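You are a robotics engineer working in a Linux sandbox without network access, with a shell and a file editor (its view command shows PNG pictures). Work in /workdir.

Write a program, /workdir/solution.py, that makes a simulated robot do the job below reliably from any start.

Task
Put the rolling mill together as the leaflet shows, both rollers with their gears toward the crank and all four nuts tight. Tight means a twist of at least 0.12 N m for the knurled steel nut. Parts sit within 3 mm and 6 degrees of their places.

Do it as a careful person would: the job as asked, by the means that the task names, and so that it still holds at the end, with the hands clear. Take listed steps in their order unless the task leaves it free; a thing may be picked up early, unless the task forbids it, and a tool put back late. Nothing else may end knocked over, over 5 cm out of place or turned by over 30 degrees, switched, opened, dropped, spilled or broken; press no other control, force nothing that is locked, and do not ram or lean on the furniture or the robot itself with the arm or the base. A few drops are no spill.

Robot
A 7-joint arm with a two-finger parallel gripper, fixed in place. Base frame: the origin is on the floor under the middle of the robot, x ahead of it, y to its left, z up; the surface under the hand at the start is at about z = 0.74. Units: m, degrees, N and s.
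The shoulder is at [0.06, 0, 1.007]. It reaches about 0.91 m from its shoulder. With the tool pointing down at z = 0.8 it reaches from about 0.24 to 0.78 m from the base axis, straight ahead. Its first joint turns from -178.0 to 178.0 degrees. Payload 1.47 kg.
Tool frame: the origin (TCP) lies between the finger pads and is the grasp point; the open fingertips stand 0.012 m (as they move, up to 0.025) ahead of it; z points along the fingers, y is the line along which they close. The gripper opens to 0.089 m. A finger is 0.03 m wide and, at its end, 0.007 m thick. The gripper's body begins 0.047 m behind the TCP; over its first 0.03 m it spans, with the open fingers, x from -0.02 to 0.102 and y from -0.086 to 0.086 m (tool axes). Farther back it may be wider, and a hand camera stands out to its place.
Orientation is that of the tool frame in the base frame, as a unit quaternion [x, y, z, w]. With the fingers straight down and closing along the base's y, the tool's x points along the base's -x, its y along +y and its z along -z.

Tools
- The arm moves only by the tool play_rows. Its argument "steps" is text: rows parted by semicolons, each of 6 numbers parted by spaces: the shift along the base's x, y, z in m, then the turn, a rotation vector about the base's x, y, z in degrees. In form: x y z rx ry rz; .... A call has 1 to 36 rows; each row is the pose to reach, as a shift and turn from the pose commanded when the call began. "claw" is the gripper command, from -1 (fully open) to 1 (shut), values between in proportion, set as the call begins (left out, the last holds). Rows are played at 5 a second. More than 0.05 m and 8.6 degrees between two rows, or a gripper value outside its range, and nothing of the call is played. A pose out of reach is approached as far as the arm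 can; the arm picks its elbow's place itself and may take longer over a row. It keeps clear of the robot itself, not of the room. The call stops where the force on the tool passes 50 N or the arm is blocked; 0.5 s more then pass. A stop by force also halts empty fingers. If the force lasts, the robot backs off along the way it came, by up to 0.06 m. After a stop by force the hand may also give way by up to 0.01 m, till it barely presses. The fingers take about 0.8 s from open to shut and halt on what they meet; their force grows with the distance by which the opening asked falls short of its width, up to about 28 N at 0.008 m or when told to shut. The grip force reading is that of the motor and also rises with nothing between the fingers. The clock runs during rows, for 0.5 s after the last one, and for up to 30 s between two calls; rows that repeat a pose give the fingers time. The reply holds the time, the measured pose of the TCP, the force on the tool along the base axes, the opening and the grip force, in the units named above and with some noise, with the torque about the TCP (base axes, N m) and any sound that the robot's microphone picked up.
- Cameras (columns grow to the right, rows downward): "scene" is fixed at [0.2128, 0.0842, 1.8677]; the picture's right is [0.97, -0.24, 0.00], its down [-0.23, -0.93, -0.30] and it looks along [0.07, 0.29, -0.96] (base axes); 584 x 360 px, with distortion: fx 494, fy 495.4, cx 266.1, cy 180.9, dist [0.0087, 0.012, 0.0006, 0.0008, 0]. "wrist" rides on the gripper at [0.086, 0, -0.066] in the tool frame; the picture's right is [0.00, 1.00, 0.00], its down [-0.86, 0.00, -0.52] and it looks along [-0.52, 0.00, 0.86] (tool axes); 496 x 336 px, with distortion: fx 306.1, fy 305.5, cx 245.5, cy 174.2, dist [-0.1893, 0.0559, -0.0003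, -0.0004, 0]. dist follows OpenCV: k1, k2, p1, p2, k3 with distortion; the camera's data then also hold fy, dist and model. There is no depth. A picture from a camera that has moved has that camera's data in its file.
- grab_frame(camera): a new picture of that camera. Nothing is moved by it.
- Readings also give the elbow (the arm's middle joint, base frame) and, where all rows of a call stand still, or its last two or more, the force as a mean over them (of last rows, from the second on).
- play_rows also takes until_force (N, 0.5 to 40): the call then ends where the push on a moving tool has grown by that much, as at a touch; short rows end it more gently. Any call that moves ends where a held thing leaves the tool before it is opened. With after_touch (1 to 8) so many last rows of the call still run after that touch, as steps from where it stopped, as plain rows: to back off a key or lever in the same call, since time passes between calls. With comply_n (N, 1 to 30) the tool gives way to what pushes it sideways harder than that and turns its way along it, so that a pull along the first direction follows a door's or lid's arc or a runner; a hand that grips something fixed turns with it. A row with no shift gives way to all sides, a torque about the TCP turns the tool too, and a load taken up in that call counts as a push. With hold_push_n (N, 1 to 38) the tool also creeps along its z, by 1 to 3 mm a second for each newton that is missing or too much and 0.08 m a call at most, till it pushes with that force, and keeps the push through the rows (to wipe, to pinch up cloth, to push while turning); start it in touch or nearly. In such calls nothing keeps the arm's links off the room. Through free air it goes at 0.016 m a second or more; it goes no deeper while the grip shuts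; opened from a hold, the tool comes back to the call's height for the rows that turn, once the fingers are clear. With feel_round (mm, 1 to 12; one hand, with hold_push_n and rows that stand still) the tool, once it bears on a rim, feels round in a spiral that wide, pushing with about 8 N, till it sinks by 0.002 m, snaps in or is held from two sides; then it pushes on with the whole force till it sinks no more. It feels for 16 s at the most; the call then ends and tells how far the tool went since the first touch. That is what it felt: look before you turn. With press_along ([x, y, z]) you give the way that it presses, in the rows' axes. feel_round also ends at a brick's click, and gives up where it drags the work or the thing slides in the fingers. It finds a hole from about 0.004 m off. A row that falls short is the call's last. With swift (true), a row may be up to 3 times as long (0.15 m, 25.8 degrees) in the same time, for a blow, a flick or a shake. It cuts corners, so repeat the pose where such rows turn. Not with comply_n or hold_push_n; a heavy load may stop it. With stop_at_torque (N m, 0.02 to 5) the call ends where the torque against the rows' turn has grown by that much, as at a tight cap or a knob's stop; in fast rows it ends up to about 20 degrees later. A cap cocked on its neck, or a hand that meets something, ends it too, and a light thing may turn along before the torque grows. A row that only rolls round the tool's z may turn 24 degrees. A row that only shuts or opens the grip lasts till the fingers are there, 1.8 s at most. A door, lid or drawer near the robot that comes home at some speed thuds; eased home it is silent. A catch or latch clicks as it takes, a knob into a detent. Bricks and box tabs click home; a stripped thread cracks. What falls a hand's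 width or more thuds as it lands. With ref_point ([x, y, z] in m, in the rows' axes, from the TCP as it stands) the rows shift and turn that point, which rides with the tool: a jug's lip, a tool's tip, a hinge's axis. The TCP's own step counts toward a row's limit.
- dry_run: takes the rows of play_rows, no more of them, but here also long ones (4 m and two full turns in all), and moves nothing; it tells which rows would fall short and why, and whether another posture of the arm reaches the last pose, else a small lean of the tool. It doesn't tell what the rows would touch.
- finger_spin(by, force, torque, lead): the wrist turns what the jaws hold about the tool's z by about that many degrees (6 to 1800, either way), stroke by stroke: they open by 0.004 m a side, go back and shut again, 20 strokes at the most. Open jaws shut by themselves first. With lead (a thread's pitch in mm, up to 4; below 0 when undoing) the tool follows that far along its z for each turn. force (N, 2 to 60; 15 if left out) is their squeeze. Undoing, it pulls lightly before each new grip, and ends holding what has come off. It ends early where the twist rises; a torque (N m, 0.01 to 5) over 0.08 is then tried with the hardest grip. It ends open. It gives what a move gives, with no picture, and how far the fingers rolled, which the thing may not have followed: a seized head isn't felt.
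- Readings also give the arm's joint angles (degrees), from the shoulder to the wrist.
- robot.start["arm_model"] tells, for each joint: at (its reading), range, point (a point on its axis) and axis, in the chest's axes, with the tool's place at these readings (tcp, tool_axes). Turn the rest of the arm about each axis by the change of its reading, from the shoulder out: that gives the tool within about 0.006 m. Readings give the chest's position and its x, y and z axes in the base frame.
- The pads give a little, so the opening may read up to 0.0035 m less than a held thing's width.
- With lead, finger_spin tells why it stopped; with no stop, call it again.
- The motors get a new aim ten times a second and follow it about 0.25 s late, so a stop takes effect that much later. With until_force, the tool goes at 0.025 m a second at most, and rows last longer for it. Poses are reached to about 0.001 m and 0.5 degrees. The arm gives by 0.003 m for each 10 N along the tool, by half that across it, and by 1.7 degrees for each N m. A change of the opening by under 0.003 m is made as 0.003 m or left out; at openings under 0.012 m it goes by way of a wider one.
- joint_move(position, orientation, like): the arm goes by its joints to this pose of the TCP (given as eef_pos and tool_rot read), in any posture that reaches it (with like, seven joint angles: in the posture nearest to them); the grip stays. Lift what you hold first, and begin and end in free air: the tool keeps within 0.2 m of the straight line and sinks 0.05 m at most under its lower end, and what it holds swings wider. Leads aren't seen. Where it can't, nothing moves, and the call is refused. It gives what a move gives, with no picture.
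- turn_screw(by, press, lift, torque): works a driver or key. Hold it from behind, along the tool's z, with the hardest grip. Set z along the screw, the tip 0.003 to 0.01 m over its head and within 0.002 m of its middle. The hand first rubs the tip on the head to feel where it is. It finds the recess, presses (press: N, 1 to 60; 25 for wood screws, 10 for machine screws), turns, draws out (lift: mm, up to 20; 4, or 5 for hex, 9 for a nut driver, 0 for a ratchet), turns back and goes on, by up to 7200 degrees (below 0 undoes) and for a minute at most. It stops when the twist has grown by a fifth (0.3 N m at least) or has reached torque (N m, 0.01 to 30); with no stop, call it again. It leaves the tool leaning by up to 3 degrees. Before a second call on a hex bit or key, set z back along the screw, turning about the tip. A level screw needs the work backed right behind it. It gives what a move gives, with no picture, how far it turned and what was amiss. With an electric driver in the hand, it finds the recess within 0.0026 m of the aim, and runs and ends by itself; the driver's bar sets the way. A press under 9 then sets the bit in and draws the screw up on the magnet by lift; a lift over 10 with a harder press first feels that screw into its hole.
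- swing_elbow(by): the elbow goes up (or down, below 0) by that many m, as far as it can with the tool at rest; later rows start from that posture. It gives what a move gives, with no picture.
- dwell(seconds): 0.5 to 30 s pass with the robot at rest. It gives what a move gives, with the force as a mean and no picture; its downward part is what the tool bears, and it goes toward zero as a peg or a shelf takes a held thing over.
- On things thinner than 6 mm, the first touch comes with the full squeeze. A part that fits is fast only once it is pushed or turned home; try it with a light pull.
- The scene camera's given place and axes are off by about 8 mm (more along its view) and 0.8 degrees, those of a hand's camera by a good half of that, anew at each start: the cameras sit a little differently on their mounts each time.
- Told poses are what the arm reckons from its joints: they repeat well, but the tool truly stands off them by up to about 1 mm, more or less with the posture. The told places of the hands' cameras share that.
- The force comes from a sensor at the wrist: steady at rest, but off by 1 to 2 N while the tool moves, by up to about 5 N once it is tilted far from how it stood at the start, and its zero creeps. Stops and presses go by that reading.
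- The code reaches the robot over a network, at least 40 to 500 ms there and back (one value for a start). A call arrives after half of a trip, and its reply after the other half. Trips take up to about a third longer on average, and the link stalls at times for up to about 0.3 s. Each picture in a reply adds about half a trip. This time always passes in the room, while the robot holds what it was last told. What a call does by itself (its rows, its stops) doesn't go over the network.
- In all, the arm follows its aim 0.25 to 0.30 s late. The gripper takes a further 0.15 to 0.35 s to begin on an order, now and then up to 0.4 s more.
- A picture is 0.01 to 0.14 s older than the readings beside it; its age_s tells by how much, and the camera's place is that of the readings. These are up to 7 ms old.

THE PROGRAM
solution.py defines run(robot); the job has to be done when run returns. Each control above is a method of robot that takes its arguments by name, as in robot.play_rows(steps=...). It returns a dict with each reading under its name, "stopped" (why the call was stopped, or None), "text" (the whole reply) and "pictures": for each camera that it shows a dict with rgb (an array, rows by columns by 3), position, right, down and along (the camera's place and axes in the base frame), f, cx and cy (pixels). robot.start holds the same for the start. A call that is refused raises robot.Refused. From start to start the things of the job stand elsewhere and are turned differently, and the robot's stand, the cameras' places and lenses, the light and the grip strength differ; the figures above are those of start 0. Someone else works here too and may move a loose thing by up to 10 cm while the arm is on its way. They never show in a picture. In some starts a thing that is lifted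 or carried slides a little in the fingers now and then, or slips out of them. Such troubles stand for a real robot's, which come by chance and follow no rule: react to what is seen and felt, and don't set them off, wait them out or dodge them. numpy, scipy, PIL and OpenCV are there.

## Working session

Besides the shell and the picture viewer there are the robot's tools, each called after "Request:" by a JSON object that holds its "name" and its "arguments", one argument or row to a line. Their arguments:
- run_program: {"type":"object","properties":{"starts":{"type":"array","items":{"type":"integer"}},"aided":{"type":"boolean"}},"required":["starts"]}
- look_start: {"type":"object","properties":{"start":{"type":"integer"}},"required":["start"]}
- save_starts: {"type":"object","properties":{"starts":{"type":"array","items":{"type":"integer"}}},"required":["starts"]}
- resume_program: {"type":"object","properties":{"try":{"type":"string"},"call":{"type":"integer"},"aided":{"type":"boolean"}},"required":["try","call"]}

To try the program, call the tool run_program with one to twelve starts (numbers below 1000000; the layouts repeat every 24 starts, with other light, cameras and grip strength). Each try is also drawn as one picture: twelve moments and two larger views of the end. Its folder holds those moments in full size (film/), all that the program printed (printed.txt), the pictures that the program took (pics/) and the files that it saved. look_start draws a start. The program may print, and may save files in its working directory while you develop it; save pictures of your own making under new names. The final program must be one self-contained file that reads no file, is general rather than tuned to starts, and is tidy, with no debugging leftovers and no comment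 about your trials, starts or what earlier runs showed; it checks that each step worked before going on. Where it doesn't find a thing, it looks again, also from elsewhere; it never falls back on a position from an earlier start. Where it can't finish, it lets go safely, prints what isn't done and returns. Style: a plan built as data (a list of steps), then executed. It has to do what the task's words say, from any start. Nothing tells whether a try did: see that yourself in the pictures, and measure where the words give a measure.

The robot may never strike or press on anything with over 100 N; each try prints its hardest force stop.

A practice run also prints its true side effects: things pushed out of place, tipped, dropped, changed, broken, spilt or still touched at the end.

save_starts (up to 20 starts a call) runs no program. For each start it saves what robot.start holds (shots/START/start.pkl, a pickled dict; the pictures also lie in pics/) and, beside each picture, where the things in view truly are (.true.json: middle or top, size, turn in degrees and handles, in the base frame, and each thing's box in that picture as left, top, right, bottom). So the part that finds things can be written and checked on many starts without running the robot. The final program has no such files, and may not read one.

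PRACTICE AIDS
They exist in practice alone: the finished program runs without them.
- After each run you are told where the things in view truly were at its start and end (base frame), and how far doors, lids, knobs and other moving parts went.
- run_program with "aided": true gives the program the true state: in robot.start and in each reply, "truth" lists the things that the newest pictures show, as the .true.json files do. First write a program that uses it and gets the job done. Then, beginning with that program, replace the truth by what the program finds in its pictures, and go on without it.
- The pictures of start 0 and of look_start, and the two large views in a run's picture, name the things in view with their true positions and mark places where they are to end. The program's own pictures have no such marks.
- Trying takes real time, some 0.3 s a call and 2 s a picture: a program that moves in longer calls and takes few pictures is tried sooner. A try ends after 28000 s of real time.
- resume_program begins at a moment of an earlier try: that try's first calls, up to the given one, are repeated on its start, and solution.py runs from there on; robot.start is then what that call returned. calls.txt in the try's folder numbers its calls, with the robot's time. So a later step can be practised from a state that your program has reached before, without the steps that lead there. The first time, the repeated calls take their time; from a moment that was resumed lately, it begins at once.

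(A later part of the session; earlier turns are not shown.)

```bash
cd /workdir && ls && wc -l src/*.py && cat build.py
```

```text
build.py
cal.pkl
cal1.pkl
cal2.pkl
col.pkl
dev.py
dv.py
exp1.py
kin.py
lib0.py
m1.pkl
m1.py
m2.pkl
m2.py
m3.py
m4.py
m4_00.pkl
m4_10.pkl
m4_11.pkl
m5.py
m6.py
m7.py
m8.py
mont.py
parts.pkl
pics
runs
shape.py
shots
solution.py
src
src_v1
start0
t1.py
t10.py
t11.py
t12.py
t13.py
t14.py
t15.py
t16.py
t2.py
t3.py
t4.py
t5.py
t6.py
t7.py
t8.py
t9.py
tools.py
v
vis.py
   54 src/devtools.py
  183 src/s1_geometry.py
  110 src/s2_models.py
  269 src/s3_vision.py
  126 src/s4_bench.py
  120 src/s5_arm.py
  184 src/s6_grasp.py
  325 src/s7_fitter.py
   41 src/s8_plan.py
 1412 total
"""build.py [final] [resume=runs/NNN_startS:step] [stop=N]"""
import sys,glob,pickle,base64,re
args=dict((a.split('=')+[''])[:2] for a in sys.argv[1:])
src=''.join(open(f).read() for f in sorted(glob.glob('/workdir/src/s[0-9]_*.py')))
if 'final' in args:
    src=''.join(l for l in src.splitlines(True) if '#DEV' not in l)
else:
    res='None'
    if 'resume' in args:
        d,step=args['resume'].split(':');f=open(d+'/states.pkl','rb')
        while True:
            st=pickle.load(f)
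            if st['step']==int(step): break
        res="pickle.loads(base64.b64decode(%r))"%base64.b64encode(pickle.dumps(st))
        print('resume at call',st['calls'])
    src+='\n'+open('/workdir/src/devtools.py').read()+f"RESUME={res}\nSTOP_AT={args.get('stop')}\n"
open('/workdir/solution.py','w').write(src)
compile(src,'solution.py','exec');print(len(src.splitlines()),'lines')
```

```bash
cd /workdir && cat src/s1_geometry.py src/s2_models.py
```

```text
"""Puts the rolling mill together in the order of its leaflet.

Lengths are in mm, angles in degrees and forces in N; a pose is a 4 x 4 matrix. The mill's
frame has its origin on the table under the middle of the posts, x toward the crank and z up.
"""
import functools
import itertools
from dataclasses import dataclass

import cv2
import numpy as np
from numpy.linalg import inv, norm
from scipy.spatial import ConvexHull, cKDTree
from scipy.spatial.transform import Rotation


# ---------------------------------------------------------------------------- geometry

X, Y, Z = np.eye(3)


def pose_of(position=(0, 0, 0), axes=np.eye(3)):
    pose = np.eye(4)
    pose[:3, :3], pose[:3, 3] = axes, position
    return pose


def shift(*xyz):
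    return pose_of(np.hstack(xyz))


def turn(axis, degrees):
    return pose_of(axes=cv2.Rodrigues(axis * np.radians(degrees))[0])


def twist(motion):
    """The pose for a shift and a rotation vector, given as six numbers."""
    return shift(motion[:3]) @ turn(motion[3:], 1)


def rotation_vector(pose):
    return Rotation.from_matrix(pose[:3, :3]).as_rotvec(degrees=True)


def carry(pose, points):
    return points @ pose[:3, :3].T + pose[:3, 3]


def heading(vector):
    return np.degrees(np.arctan2(vector[1], vector[0]))


def angle_between(a, b):
    return np.degrees(np.arccos(np.clip(a @ b / norm(a) / norm(b), -1, 1)))


def spread(half, step):
    """Evenly spaced values from -half to half."""
    return np.linspace(-half, half, int(2 * half / step) + 2)


def between(poses, step):
    """Poses along straight lines through the given ones, the first left out, `step` mm apart at most."""
    path = []
    for start, end in itertools.pairwise(poses):
        way, swing = (end - start)[:3, 3], rotation_vector(end @ inv(start))
        count = int(max(norm(way) / step, norm(swing) / 4)) + 1
        path += [pose_of(start[:3, 3] + way * t, (turn(swing, t) @ start)[:3, :3]) for t in np.arange(1, count + 1) / count]
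    return path


def circle(radius, count):
    angles = np.arange(count) * 2 * np.pi / count
    return radius * np.c_[np.cos(angles), np.sin(angles), np.zeros(count)]


class Solid:
    """A convex piece of a shape. `crisp` is how far its edges are trusted in a picture."""

    def __init__(self, frame, half, crisp):
        self.frame, self.back = frame, inv(frame)
        self.half, self.radius, self.crisp = np.array(half, float), norm(half), crisp

    def cloud(self):
        """Points all over the surface."""
        return self.skin(3 if self.half.max() < 100 else 8)

    def slabs(self, eye, rays):
        """Where rays, in the solid's own frame, enter and leave each pair of its faces."""
        rays = np.where(abs(rays) < 1e-9, 1e-9, rays)
        a, b = (0.05 - self.half - eye) / rays, (self.half - 0.05 - eye) / rays
        return np.minimum(a, b), np.maximum(a, b)

    def hides(self, eye, points):
        eye = carry(self.back, eye)
        rays = carry(self.back, points) - eye
        enter, leave = self.span(eye, rays)
        return (enter < leave) & (leave > 0) & (enter < 1 - 0.3 / norm(rays, axis=1))

    def distance(self, points):
        excess = self.excess(carry(self.back, points))
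        return norm(np.maximum(excess, 0), axis=1) + np.minimum(excess.max(1), 0)


class Box(Solid):
    def __init__(self, x, y, z, crisp=1.0):
        low, high = np.array([x, y, z], float).T
        super().__init__(shift((low + high) / 2), (high - low) / 2, crisp)
        self.hull = carry(self.frame, self.half * list(itertools.product((-1, 1), repeat=3)))

    def excess(self, points):
        return abs(points) - self.half

    def span(self, eye, rays):
        enter, leave = self.slabs(eye, rays)
        return enter.max(1), leave.min(1)

    def skin(self, step):
        grid = np.stack(np.meshgrid(*(spread(h, step) for h in self.half)), -1).reshape(-1, 3)
        return carry(self.frame, grid[self.excess(grid).max(1) > -1e-6])

    def edges(self, eye, step):
        """Points along the edges, and the way the edge runs at each."""
        points, ways = [], []
        for axis, way in enumerate((X, Y, Z)):
            along = spread(max(self.half[axis] - step / 2, 0), step)[:, None] * way
            for corner in self.hull[self.hull[:, axis] > self.frame[axis, 3]]:
                points.append(corner - way * self.half[axis] + along)
                ways.append(np.tile(way, (len(along), 1)))
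        return np.vstack(points), np.vstack(ways)


class Rod(Solid):
    """A cylinder between two points; with next to no length, it marks the rim of a hole."""

    def __init__(self, start, end, radius, crisp=1.0):
        start, end = np.array(start, float), np.array(end, float)
        axes = Rotation.align_vectors([end - start], [Z])[0].as_matrix()
        super().__init__(pose_of((start + end) / 2, axes), (radius, radius, norm(end - start) / 2), crisp)
        self.hull = carry(self.frame, np.vstack([circle(radius, 16) + k * self.half[2] * Z for k in (-1, 1)]))

    def excess(self, points):
        return np.c_[norm(points[:, :2], axis=1), abs(points[:, 2])] - self.half[1:]

    def span(self, eye, rays):
        enter, leave = self.slabs(eye, rays)
        a, b = (rays[:, :2] ** 2).sum(1) + 1e-12, rays[:, :2] @ eye[:2]
        root = np.sqrt(np.maximum(b * b - a * (eye[:2] @ eye[:2] - (self.half[0] - 0.05) ** 2), 0))
        return np.maximum(enter[:, 2], (-b - root) / a), np.minimum(leave[:, 2], (-b + root) / a)

    def skin(self, step):
        radius, _, half = self.half
        rings = [(radius, z) for z in spread(half, step)]
        rings += [(r, z) for r in np.arange(step / 2, radius, step) for z in (-half, half)]
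        return carry(self.frame, np.vstack([circle(r, int(6.3 * r / step) + 1) + z * Z for r, z in rings]))

    def edges(self, eye, step):
        """Points along the rims and the two sides seen from the eye, and the way they run."""
        radius, _, half = self.half
        rim = circle(radius, max(12, int(6.3 * radius / step)))
        ends = (-half, half) if half > 0.1 else (half,)
        points, ways = [rim + z * Z for z in ends], [np.cross(Z, rim) / radius for _ in ends]
        eye = carry(self.back, eye) * (1, 1, 0)
        if half > 0.1 and norm(eye) > radius:
            along = spread(max(half - step / 2, 0), step)[:, None] * Z
            for side in (-1, 1):
                graze = turn(Z, side * np.degrees(np.arccos(radius / norm(eye))))
                points.append(carry(graze, eye * radius / norm(eye)) + along)
                ways.append(np.tile(Z, (len(along), 1)))
        return carry(self.frame, np.vstack(points)), np.vstack(ways) @ self.frame[:3, :3].T


def peg(x, y, radius, bottom, top, crisp=1.0):
    return Rod((x, y, bottom), (x, y, top), radius, crisp)


def hole(x, y, radius, z, crisp=2.0):
    return Rod((x, y, z - 0.01), (x, y, z + 0.01), radius, crisp)


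def hull_of(shape, pose):
    return carry(pose, np.vstack([solid.hull for solid in shape]))


# ------------------------------------------------------------------ the mill and its parts

POSTS = [(-45, 30), (45, 30), (-45, -30), (45, -30)]
BASE_TOP, BRIDGE_TOP, POST_TOP = 24, 116, 130
NUT_LENGTH, NUT_PITCH, NUT_TWIST = 25.5, 1.25, 0.2

MILL_BASE = [Box((-65.7, 91), (-47.8, 61), (0, BASE_TOP), crisp=0.05), Box((0.5, 23.5), (-83.5, 96), (0, 7.7), crisp=0.3),
             Box((63, 90), (26, 59), (BASE_TOP, 66), crisp=0)]
MILL = MILL_BASE + [Rod((90, 42, 54), (106, 42, 54), 8, crisp=0), Rod((100, 42, 54), (105, 108, 102), 6, crisp=0),
                    Rod((100, 109, 103), (187, 109, 103), 12, crisp=0)]
MILL += [peg(x, y, 3.8, BASE_TOP + 1, 115) for x, y in POSTS] + [peg(x, y, 4, 115, POST_TOP - 2, crisp=0) for x, y in POSTS]
MILL += [hole(x, y, 3.1, POST_TOP - 0.3) for x, y in POSTS] + [peg(12, y, 4.5, 8, 10, crisp=0) for y in (-74, 86)]
TRAY = [Box((218, 382), (-40, 100), (0, 7))] + [Box((268, 332), (y - 22, y + 22), (7, 13)) for y in (-7, 67)]
TRAY_LIFT = 7.5
SHEET, SHEET_FOOT, SHEET_LEAN = [Box((-215, 215), (-6, 4), (0, 303))], [Box((-215, 215), (0, 165), (0, 3))], 28
BENCH = Box((-500, 560), (-262, 380), (-50, 200))

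UPRIGHT, LYING, OVER = np.eye(4), turn(Y, 90), turn(Y, 180)


@dataclass(eq=False)
class Grip:
    """The jaws close along `axis` to `width`, on the patch between two corners.

    In a rough grip the part may turn as they close, so it only serves to move the part elsewhere.
    """
    axis: np.ndarray
    width: float
    low: tuple
    high: tuple
    rough: bool = False


@dataclass(eq=False)
class Kind:
    """A kind of part. It looks the same after a turn by `symmetry` about its z."""
    name: str
    patches: dict
    symmetry: int
    grips: list
    rests: list
    slides: bool = False

    def __post_init__(self):
        self.shape = [solid for solids in self.patches.values() for solid in solids]
        self.colour = next(filter(None, self.patches))
        points = hull_of(self.shape, np.eye(4))
        self.middle = (points.min(0) + points.max(0)) / 2
        self.rests = [shift(0, 0, -hull_of(self.shape, rest)[:, 2].min()) @ rest for rest in self.rests]


def bearing(name, colour, height):
    shape = [Box((-10, 10), (-40, -8.2), (0, height)), Box((-10, 10), (8.2, 40), (0, height)),
             Box((-10, 10), (-9, 9), (0, height - 8), crisp=0), hole(0, -30, 4.3, height), hole(0, 30, 4.3, height)]
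    return Kind(name, {colour: shape}, 180, bar_grips(height), [UPRIGHT], slides=True)


def bar_grips(height):
    return [Grip(X, 20, (0, -40, 0), (0, 40, height)), Grip(Y, 80, (-10, 0, 0), (10, 0, height))]


TALL_BEARING = bearing('tall bearing', 'bronze', 26)
LOW_BEARING = bearing('low bearing', 'brass', 16)
CAP = Kind('bearing cap', {'grey': [Box((-10, 10), (-40, 40), (0, 18)), hole(0, -30, 4.3, 18), hole(0, 30, 4.3, 18)]},
           180, bar_grips(18), [UPRIGHT], slides=True)
ROLLER = Kind('roller', {None: [peg(0, 0, 17.5, -33, 33, crisp=0.2)],
                         'steel': [peg(0, 0, 10, -32, 32, crisp=0), peg(0, 0, 7.8, -60, 58)],
                         'grey': [peg(0, 0, 17.8, 58, 70)]},
              15, [Grip(Y, 35, (0, 0, -25), (0, 0, 33))], [LYING])
SPRING = Kind('spring', {'red': [peg(0, 0, 7.25, 0.7, 19.3), hole(0, 0, 4.85, 19.3, crisp=1), hole(0, 0, 5, 0, crisp=0)]},
              15, [Grip(Y, 15, (0, 0, 0), (0, 0, 20))], [UPRIGHT], slides=True)
BRIDGE = Kind('bridge', {'green': [Box((-34, 34), (-19, 19), (0, 12)), Box((34, 56), (-40, 40), (0, 12)),
                                   Box((-56, -34), (-40, 40), (0, 12)), *(hole(x, y, 4.6, 12) for x, y in POSTS),
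                                   *(peg(x, 0, 3.75, 12, 24, crisp=0.3) for x in (-45, 0, 45))]},
              180, [Grip(Y, 38, (-30, 0, 0), (30, 0, 12))], [UPRIGHT])
NUT = Kind('nut', {'steel': [peg(0, 0, 7.5, 0, 10.8), peg(0, 0, 10.6, 10.8, 25.5)]},
           15, [Grip(Y, 21, (0, 0, 10.5), (0, 0, 25.5)), Grip(Z, 25.5, (-5, -5, 12.75), (5, 5, 12.75))]
           + [Grip(carry(turn(X, a), Y), width, (-3, 0, 14), (3, 0, 14), rough=True) for a, width in ((15, 25), (30, 29), (45, 31), (60, 31), (75, 30))],
           [LYING])
SMALL_GEAR = Kind('small gear', {'brass': [peg(0, 0, 17.5, 0, 8, crisp=0.5), peg(0, 0, 8.6, 8, 24), hole(0, 0, 4.4, 24)]},
                  15, [Grip(Y, 17.2, (0, 0, 8), (0, 0, 24))], [UPRIGHT])
LARGE_GEAR = Kind('large gear', {'brass': [peg(0, 0, 26.8, 0, 8, crisp=0.5)], None: [peg(0, 0, 7.6, 8, 51.5)],
                                 'grey': [Rod((-33.5, 0, 44.5), (33.5, 0, 44.5), 4.2)]},
                  180, [Grip(Y, 15.2, (0, 0, 9), (0, 0, 51)), Grip(X, 67, (0, -4, 40), (0, 4, 49))]
                  + [Grip(carry(turn(Z, a), Y), 53, (0, 0, 0), (0, 0, 8)) for a in (-40, -20, 20, 40)], [UPRIGHT])
KINDS = [ROLLER, BRIDGE, LARGE_GEAR, TALL_BEARING, LOW_BEARING, CAP, SMALL_GEAR, SPRING, NUT]


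def fingertip(width):
    """How far the fingertips stand ahead of the TCP; they swing on links."""
    return np.sqrt(55 ** 2 - (width / 2 - 9) ** 2) - 30


@functools.cache
def jaws(width):
    """The fingers and their links in the tool's frame, at that opening."""
    tip, half, shape = fingertip(width), width / 2, []
    for side in (-1, 1):
        knuckle = (0, side * (47 + 0.35 * width), -43 - 0.32 * width)
        shape += [Box((-15.5, 15.5), sorted((side * half, side * (half + thick))), (-47, tip - behind))
                  for thick, behind in ((7, 0), (13, 13), (21, 39))]
        shape += [Rod(knuckle, (0, side * (half + 11), tip - 45), 9), Rod(knuckle, (0, side * 35, -91), 9)]
    return shape


WRIST = [Box((-26, 32), (-52, 52), (-80, -46.5)), Box((-31, 35), (-52, 52), (-115, -80)), Box((-38, 38), (-49, 49), (-150, -115)),
         Box((-56, -30), (-24, 24), (-121, -83)), Box((74, 108), (-13, 13), (-101, -66)), Rod((36, 0, -123), (84, 0, -93), 7),
         peg(0, 0, 39, -185, -150), Rod((0, -53, -165), (0, 0, -165), 11), peg(0, 0, 56, -295, -185)]
```

```bash
cd /workdir && cat src/s3_vision.py src/s4_bench.py
```

```text
# ------------------------------------------------------------------------------ vision

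def camera_pose(picture):
    axes = Rotation.from_matrix(np.array([picture['right'], picture['down'], picture['along']]).T)
    return pose_of(1000 * np.array(picture['position']), axes.as_matrix())


class View:
    """A picture with the distortion taken out, and the pose of the camera that took it."""

    def __init__(self, picture, correction=np.eye(4), wood=None):
        rgb = np.asarray(picture['rgb'], np.float32)
        size = np.array(rgb.shape[1::-1])
        lens = np.array([[picture['f'], 0, picture['cx']],
                         [0, picture.get('fy', picture['f']), picture['cy']], [0, 0, 1]])
        self.lens = lens.copy()
        self.lens[:2, 2] += size // 12
        u, v = cv2.initUndistortRectifyMap(lens, np.array(picture.get('dist', [0] * 5), float), None, self.lens,
                                           tuple(size + size // 12 * 2), cv2.CV_32FC1)
        self.rgb = np.maximum(cv2.remap(cv2.GaussianBlur(rgb, (0, 0), 0.6), u, v, cv2.INTER_CUBIC,
                                        borderMode=cv2.BORDER_REPLICATE), 0)
        self.blind = (u < 2) | (v < 2) | (u > size[0] - 3) | (v > size[1] - 3)
        self.told = camera_pose(picture)
        self.pose = self.told @ correction
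        self.colours = colours_of(self.rgb, wood_colour(self.rgb) if wood is None else wood)
        self.hand = [], np.eye(4)

    def pixels(self, points, pose=np.eye(4)):
        seen = carry(inv(self.pose) @ pose, points) @ self.lens.T
        return seen[..., :2] / np.maximum(seen[..., 2:], 10)

    def on_level(self, pixels, height):
        """The points at that height which the pixels show."""
        rays = np.insert(pixels, 2, 1, axis=-1) @ (self.pose[:3, :3] @ inv(self.lens)).T
        return self.pose[:3, 3] + rays * (height - self.pose[2, 3]) / np.minimum(rays[..., 2:], -0.05)

    def slant(self, point):
        """How far from straight above the point is seen."""
        return angle_between(self.pose[:3, 3] - point, Z)

    def scale(self, point):
        """Pixels per mm at that point."""
        return self.lens[0, 0] / max(carry(inv(self.pose), point)[2], 10)

    def sees(self, points):
        """Whether the box round these points overlaps the picture."""
        ahead = carry(inv(self.pose), points)[:, 2].max() > 20
        pixels = self.pixels(points)
        return ahead and (pixels.max(0) > 0).all() and (pixels.min(0) < self.blind.shape[::-1]).all()

    def silhouette(self, shape, pose, corner=(0, 0), size=None):
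        mask = np.zeros(self.blind.shape if size is None else size[::-1], np.uint8)
        for solid in shape:
            points = np.clip(self.pixels(solid.hull, pose) - corner, -9000, 9000)
            cv2.fillConvexPoly(mask, cv2.convexHull(np.int32(np.round(points * 16))), 1, shift=4)
        return mask


def sample(image, pixels, outside=0):
    """Values of an image at pixels given as an array of n by m by 2."""
    return cv2.remap(np.float32(image), np.float32(pixels), None, cv2.INTER_LINEAR, borderValue=outside)


def outline(view, shape, pose, others):
    """The edges of a shape that a view shows: points, their pixels, normals there, and weights."""
    eye = carry(inv(pose), view.pose[:3, 3])
    step = 3 / view.scale(pose[:3, 3])
    pieces = [(*solid.edges(eye, step), solid.crisp) for solid in shape if solid.crisp]
    points, ways = (np.vstack([piece[k] for piece in pieces]) for k in (0, 1))
    weights = np.hstack([np.full(len(piece[0]), piece[2]) for piece in pieces])
    pixels = view.pixels(points, pose)
    shown = sample(view.blind, pixels[None], 1)[0] < 0.1
    for solids, where in [(shape, pose), *others]:
        for solid in solids:
            shown[shown] = ~solid.hides(carry(inv(where), view.pose[:3, 3]), carry(inv(where) @ pose, points[shown]))
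    ways = view.pixels(points + 0.1 * ways, pose) - pixels
    normals = ways[:, ::-1] * (-1, 1) / (norm(ways, axis=1, keepdims=True) + 1e-9)
    return points[shown], pixels[shown], normals[shown], weights[shown]


def seek_edges(view, pixels, normals, reach, colour=None, mask=None):
    """How far along each normal the picture has an edge, and how clear that edge is.

    On the border of the mask, an edge counts for more where the colour lies on its inner side.
    """
    steps = np.arange(-reach - 3, reach + 3.1, 0.5)
    lines = pixels[:, None] + normals[:, None] * steps[:, None]
    beside = normals[:, None, ::-1] * (1, -1)
    profile = sum(sample(view.rgb, lines + k * beside) for k in (-1, 0, 1)) / 3
    profile /= profile.mean((1, 2), keepdims=True) + 40
    slope = norm(profile[:, 6:-4] - profile[:, 4:-6], axis=2)
    before, middle, after, steps = slope[:, :-2], slope[:, 1:-1], slope[:, 2:], steps[6:-6]
    favour = np.ones_like(middle)
    if colour:
        inner = sample(mask, pixels[:, None] + normals[:, None] * [[-2.5], [2.5]]) @ (1, -1)
        total = np.cumsum(sample(view.colours[colour], lines), axis=1)
        fall = (2 * total[:, 6:-6] - total[:, :-12] - total[:, 12:]) / 6
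        favour = np.where(abs(inner[:, None]) > 0.9, np.clip(0.15 + fall * inner[:, None], 0.05, 1), 1)
    score = ((middle >= before) & (middle > after)) * np.sqrt(middle) * favour * np.exp(-(steps / reach) ** 2)
    best = np.arange(len(pixels)), score.argmax(1)
    bend = np.minimum(before[best] - 2 * middle[best] + after[best], -1e-9)
    offsets = steps[best[1]] + np.clip(0.25 * (before[best] - after[best]) / bend, -0.25, 0.25)
    return offsets, np.clip((middle[best] - 0.02) / 0.1, 0, 1) * (score[best] > 0) * favour[best]


def solve(slopes, offsets, weights, width, stiffness):
    """Least squares that discount offsets much wider than `width`."""
    change = np.zeros(slopes.shape[1])
    for _ in range(6):
        trust = weights / (1 + ((offsets - slopes @ change) / width) ** 2) ** 1.5
        change = np.linalg.solve(slopes.T @ (slopes * trust[:, None]) + stiffness * np.eye(len(change)),
                                 slopes.T @ (trust * offsets))
    return change


def motions_in(frame, freedoms):
    """Unit shifts and turns (named x, y, z and a, b, c) of a frame, as its parent sees them."""
    motions = []
    for letter in freedoms:
        index = 'xyzabc'.index(letter)
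        axis = frame[:3, index % 3]
        motions.append(np.r_[axis, 0, 0, 0] if index < 3 else np.r_[np.cross(frame[:3, 3], np.radians(axis)), axis])
    return np.array(motions)


def edge_equations(view, shape, pose, motions, reach, colour, others):
    """For each edge point: its response to the motions, its offset, its weight and how clear it is."""
    points, pixels, normals, weights = outline(view, shape, pose, others)
    if len(points) < 8:
        return None
    points = carry(inv(view.pose) @ pose, points)
    slopes = []
    for motion in motions:
        moved = (motion[:3] + np.cross(np.radians(motion[3:]), points)) @ view.lens.T
        slopes.append(((moved[:, :2] - pixels * moved[:, 2:]) * normals).sum(1) / points[:, 2])
    mask = view.silhouette(shape, pose) if colour else None
    offsets, clear = seek_edges(view, pixels, normals, reach, colour, mask)
    return np.array(slopes).T, offsets, weights, clear


def fit(view, shape, pose, freedoms, reaches, axes=np.eye(4), colour=None, others=(), stiffness=0.05):
    """Moves a shape, with the given freedoms along `axes`, till its edges lie on those in the view.

    Returns its pose and the share of its edges that were found.
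    """
    share = 0
    for reach in reaches:
        pivot = pose_of(hull_of(shape, pose).mean(0), axes[:3, :3])
        rows = edge_equations(view, shape, pose, motions_in(inv(view.pose) @ pivot, freedoms), reach, colour, others)
        if rows is None:
            return pose, 0
        slopes, offsets, weights, clear = rows
        change = solve(slopes, offsets, weights * clear, reach / 3, stiffness)
        share = np.average((abs(offsets - slopes @ change) < 0.8) & (clear > 0.15), weights=weights)
        pose = pivot @ twist(change @ motions_in(np.eye(4), freedoms)) @ inv(pivot) @ pose
    return pose, share


def calibrate(views, things, reaches, colour=None):
    """Fits, all at once, the camera's place on its mount, the table's height and the things on it.

    Moves the views' cameras; returns the things' poses and the share of edges that were found.
    """
    shapes, poses = map(list, zip(*things))
    for reach in reaches:
        blocks = []
        for view, (k, shape) in itertools.product(views, enumerate(shapes)):
            if view.sees(hull_of(shape, poses[k])):
                motions = np.vstack([motions_in(inv(view.pose) @ shift(poses[k][:3, 3]), 'xycz'), -np.eye(6)])
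                rows = edge_equations(view, shape, poses[k], motions, reach, colour, [view.hand, (shapes[0], poses[0])])
                if rows:
                    slopes = np.zeros((len(rows[0]), 3 * len(shapes) + 7))
                    slopes[:, 3 * k:3 * k + 3], slopes[:, -7:] = rows[0][:, :3], rows[0][:, 3:]
                    blocks.append((slopes, *rows[1:]))
        slopes, offsets, weights, clear = (np.concatenate(column) for column in zip(*blocks))
        change = solve(slopes, offsets, weights * clear, reach / 3, 0.02)
        for k, (x, y, yaw) in enumerate(change[:-7].reshape(-1, 3)):
            place = poses[k][:3, 3]
            poses[k] = shift(place + (x, y, change[-7])) @ turn(Z, yaw) @ shift(-place) @ poses[k]
        for view in views:
            view.pose = view.pose @ twist(change[-6:])
    return poses, np.average((abs(offsets - slopes @ change) < 0.8) & (clear > 0.15), weights=weights)


def ramp(value, low, high):
    return np.clip((value - low) / (high - low), 0, 1)


def wood_colour(rgb):
    """The usual colour of the table: the median of a picture's warm pixels."""
    red, green, blue = np.moveaxis(rgb, 2, 0)
    warm = (red > 1.08 * green) & (green > 1.08 * blue) & (red < 1.7 * green) & (green < 1.7 * blue)
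    return np.median(rgb[warm], axis=0) if warm.mean() > 0.02 else np.array([110.0, 87.0, 66.0])


def colours_of(rgb, wood):
    """How far each pixel has each of the parts' colours, judged against the table's wood."""
    red, green, blue = np.moveaxis(np.log((cv2.GaussianBlur(rgb, (0, 0), 0.7) + 10) / (wood + 10)), 2, 0)
    warm, yellow = red - blue, 2 * green - red - blue
    glare = ramp(rgb[..., 0], 210, 230) * ramp(green, 0.45, 0.65)
    woody = np.float32((warm > -0.28) & (warm < 0.15))
    sheen = cv2.blur(np.float32(warm) * woody, (45, 45)) / (cv2.blur(woody, (45, 45)) + 0.05)
    grey = ramp(sheen - warm, 0.09, 0.27) * ramp(-yellow, -0.22, -0.12)
    return {'bronze': np.maximum(ramp(warm, 0.16, 0.32) * ramp(-yellow, -0.42, -0.28) * ramp(yellow, -0.25, -0.1), 0.8 * glare),
            'brass': np.maximum(ramp(yellow, 0.2, 0.4) * ramp(warm, -0.15, 0.1), 0.8 * glare),
            'green': ramp(green - red, 0.16, 0.3) * ramp(yellow, 0.08, 0.18) * ramp(-warm, 0.1, 0.25),
            'red': ramp(-yellow, 0.18, 0.45) * ramp(red - green, 0.05, 0.2),
            'grey': np.maximum(grey * (1 - glare), ramp(-green, 0.65, 0.95) * ramp(-warm, -0.25, -0.1)),
            'paper': ramp(-warm, 0.1, 0.25),
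            'steel': np.maximum(grey, glare)}


def stencils(view, patches, pose):
    """A window round a part; in it, where each of its colours should be, and a rim where none should."""
    pixels = view.pixels(np.vstack([hull_of(shape, pose) for shape in patches.values()]))
    corner = np.floor(pixels.min(0)) - 6
    size = np.minimum(np.ceil(pixels.max(0)) + 7 - corner, 700).astype(int)
    insides, whole = {}, np.zeros(size[::-1], np.uint8)
    for colour, shape in reversed(patches.items()):
        silhouette = view.silhouette(shape, pose, corner, size)
        if colour:
            insides[colour] = (silhouette > 0) & ~grown(whole, 1)
        whole |= silhouette
    return corner, size, insides, grown(whole, 5) & ~grown(whole, 1)


def grown(mask, pixels):
    return cv2.dilate(mask, np.ones((3, 3)), iterations=pixels) > 0


def window(image, corner, size):
    return cv2.warpAffine(np.float32(image), np.c_[np.eye(2), -np.asarray(corner)], tuple(size))


def agreement(view, patches, pose, masked):
    """How well a part at that pose explains the view (1 at best), and how much of it shows."""
    corner, size, insides, rim = stencils(view, patches, pose)
    clear = window(~masked, corner, size)
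    scores, shown = [], []
    for colour, inside in insides.items():
        seen = window(view.colours[colour], corner, size) * clear
        scores.append((seen * inside).sum() / max((clear * inside).sum(), 1) - (seen * rim).sum() / max((clear * rim).sum(), 1))
        shown.append((clear * inside).sum() / max(inside.sum(), 1))
    return np.mean(scores), np.mean(shown)


def match(view, patches, poses, play, masked):
    """Slides each pose of a part over the view, by `play` pixels each way; gives the best score and pose."""
    evidence = {colour: np.where(masked, 0, view.colours[colour] - 0.5) for colour in patches if colour}
    best = -1, None
    for pose in poses:
        corner, size, insides, rim = stencils(view, patches, pose)
        response = sum(cv2.matchTemplate(window(evidence[colour], corner - play, size + 2 * play),
                                         np.float32(inside / max(inside.sum(), 1) - rim / max(rim.sum(), 1)), cv2.TM_CCORR)
                       for colour, inside in insides.items())
        _, score, _, spot = cv2.minMaxLoc(response / len(insides))
        if score > best[0]:
            middle = hull_of(next(iter(patches.values())), pose).mean(0)
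            best = score, shift(view.on_level(view.pixels(middle) + spot - play, middle[2]) - middle) @ pose
    return best


def blobs(view, colour, masked):
    """The half sizes, areas and middles of the unmasked patches of a colour, the largest first."""
    mask = cv2.morphologyEx(np.uint8((view.colours[colour] > 0.5) & ~masked), cv2.MORPH_OPEN, np.ones((2, 2)))
    stats = cv2.connectedComponentsWithStats(cv2.morphologyEx(mask, cv2.MORPH_CLOSE, np.ones((5, 5))))[2][1:]
    return [(row[2:4] // 2, row[4], row[:2] + row[2:4] / 2) for row in stats[np.argsort(-stats[:, 4])]]


# --------------------------------------------------------------------- what is on the bench

LIKELY = 0.5


@dataclass(eq=False)
class Part:
    kind: Kind
    pose: np.ndarray
    score: float = 1.0
    sharpness: float = 0.0

    @property
    def middle(self):
        return carry(self.pose, self.kind.middle)

    @property
    def thing(self):
        return self.kind.shape, self.pose

    def turned(self, degrees):
        return shift(self.middle) @ turn(Z, degrees) @ shift(-self.middle) @ self.pose

    @property
    def period(self):
        """The turn about the vertical after which the part looks the same."""
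        return self.kind.symmetry if abs(self.pose[2, 2]) > 0.99 else 360


def covered(view, things):
    """The pixels that lie off the picture, on the hand or on one of the things."""
    mask = view.blind | grown(view.silhouette(*view.hand), 4)
    for shape, pose in things:
        if view.sees(hull_of(shape, pose)):
            mask = mask | grown(view.silhouette(shape, pose), 2)
    return mask


class Bench:
    """The mill, the things that stand fixed round it, and the parts as they were last seen."""

    def __init__(self, mill):
        self.mill, self.level = mill, mill[2, 3]
        self.fixtures = [(MILL, mill)]
        self.fitted, self.loose = [], []

    def things(self, but=None):
        return self.fixtures + [part.thing for part in self.fitted + self.loose if part is not but]

    def find_leaflet(self, views):
        """Places the leaflet by the two corners on which it stands."""
        grid = np.stack(np.meshgrid(np.arange(-480, 400, 2.0), np.arange(110, 320, 2.0), 0), -1)[:, :, 0]
        votes = 0
        for view in views:
            votes += sample(np.where(covered(view, self.fixtures), 0, view.colours['paper'] - 0.5), view.pixels(grid, self.mill))
        paper = cv2.morphologyEx(np.uint8(votes > 0), cv2.MORPH_OPEN, np.ones((2, 2)))
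        paper = cv2.morphologyEx(cv2.morphologyEx(paper, cv2.MORPH_CLOSE, np.ones((3, 3))), cv2.MORPH_OPEN, np.ones((3, 3)))
        count, labels, stats, _ = cv2.connectedComponentsWithStats(paper)
        if count < 2:
            return False
        points = grid[labels == 1 + stats[1:, 4].argmax()]
        left, right = (points[(points @ (side, 1, 0)).argmin()] for side in (0.6, -0.6))
        sheet = self.mill @ shift((left + right) / 2) @ turn(Z, heading(right - left)) @ turn(X, -SHEET_LEAN)
        self.fixtures += [(SHEET, sheet), (SHEET_FOOT, sheet @ turn(X, SHEET_LEAN))]
        return True

    def support(self, kind, point):
        """The height from which a part at that place rests."""
        on_tray = kind is ROLLER and TRAY[0].distance(carry(inv(self.mill), point)[None] * (1, 1, 0))[0] <= 0
        return self.level + TRAY_LIFT * on_tray

    def settle(self, view, part, masked, play=8):
        """The resting part as the view shows it, near the pose that it has."""
        kind = part.kind
        turns = [0] if part.period < 90 else [0, -3, 3, -6, 6]
        _, pose = match(view, kind.patches, [part.turned(a) for a in turns], play, masked)
        near = [thing for thing in self.things(part) if norm(thing[1][:3, 3] - part.middle) < 250]
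        pose, share = fit(view, kind.shape, pose, 'xy' if part.period < 90 else 'xyc', (4, 3, 2, 1.5),
                          colour=kind.colour, others=[view.hand] + near)
        score, shown = agreement(view, kind.patches, pose, masked)
        sharpness = view.scale(part.middle) * (shown * np.cos(np.radians(view.slant(part.middle)))) ** 2
        return Part(kind, pose, score * min(1, shown / 0.8) * min(1, 0.5 + share), sharpness)

    def sight(self, view, kind, blob, masked):
        """The part of that kind which best explains a patch of its colour, or None."""
        play, area, middle = blob
        spot = view.on_level(middle, self.level + 10)
        if view.slant(spot) > 42:
            return None
        poses = []
        for rest in kind.rests:
            part = Part(kind, shift(spot[:2] - carry(rest, kind.middle)[:2], self.support(kind, spot)) @ rest)
            if 0.3 < area / max(view.silhouette(kind.patches[kind.colour], part.pose).sum(), 1) < 8:
                poses += [part.turned(yaw) for yaw in range(0, part.period - 5, 12)]
        score, pose = match(view, kind.patches, poses, play, masked)
        return self.settle(view, Part(kind, pose), masked) if score > 0.35 else None

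    def update(self, view):
        """Finds the loose parts afresh wherever the view shows the table."""
        floor = view.on_level(np.dstack(np.indices(view.blind.shape)[::-1]), self.level)
        masked = BENCH.excess(carry(inv(self.mill @ BENCH.frame), floor)).max(2) > 0
        masked |= covered(view, self.fixtures + [part.thing for part in self.fitted])
        doubted = [part for part in self.loose if view.sees(hull_of(*part.thing)) and view.slant(part.middle) < 40
                   and agreement(view, part.kind.patches, part.pose, masked)[1] > 0.8]
        self.loose = [part for part in self.loose if part not in doubted]
        for _ in range(2):
            rest = masked | covered(view, [part.thing for part in self.loose])
            found = [self.sight(view, kind, blob, rest) for kind in KINDS for blob in blobs(view, kind.colour, rest)]
            found = [part for part in found if part and part.score > LIKELY]
            self.admit(view, sorted(found, key=lambda part: (0.35 - part.score) * view.silhouette(*part.thing).sum()))
        for old in doubted:
            same = [part for part in self.loose if part.kind is old.kind and norm(part.middle - old.middle) < 6]
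            if same and old.sharpness * old.score > same[0].sharpness * same[0].score:
                self.loose[self.loose.index(same[0])] = old
            elif not same and agreement(view, old.kind.patches, old.pose, masked)[0] > 0.3 and old.score > 0.7:
                self.admit(view, [old])

    def admit(self, view, parts):
        """Adds those of the parts, in their order, that don't lie where another one does."""
        for part in parts:
            inside = view.silhouette(*part.thing) > 0
            taken = sum(view.silhouette(*other.thing) for other in self.loose if norm(other.middle - part.middle) < 100)
            if (inside * taken > 0).sum() < 0.3 * inside.sum():
                self.loose.append(part)
```

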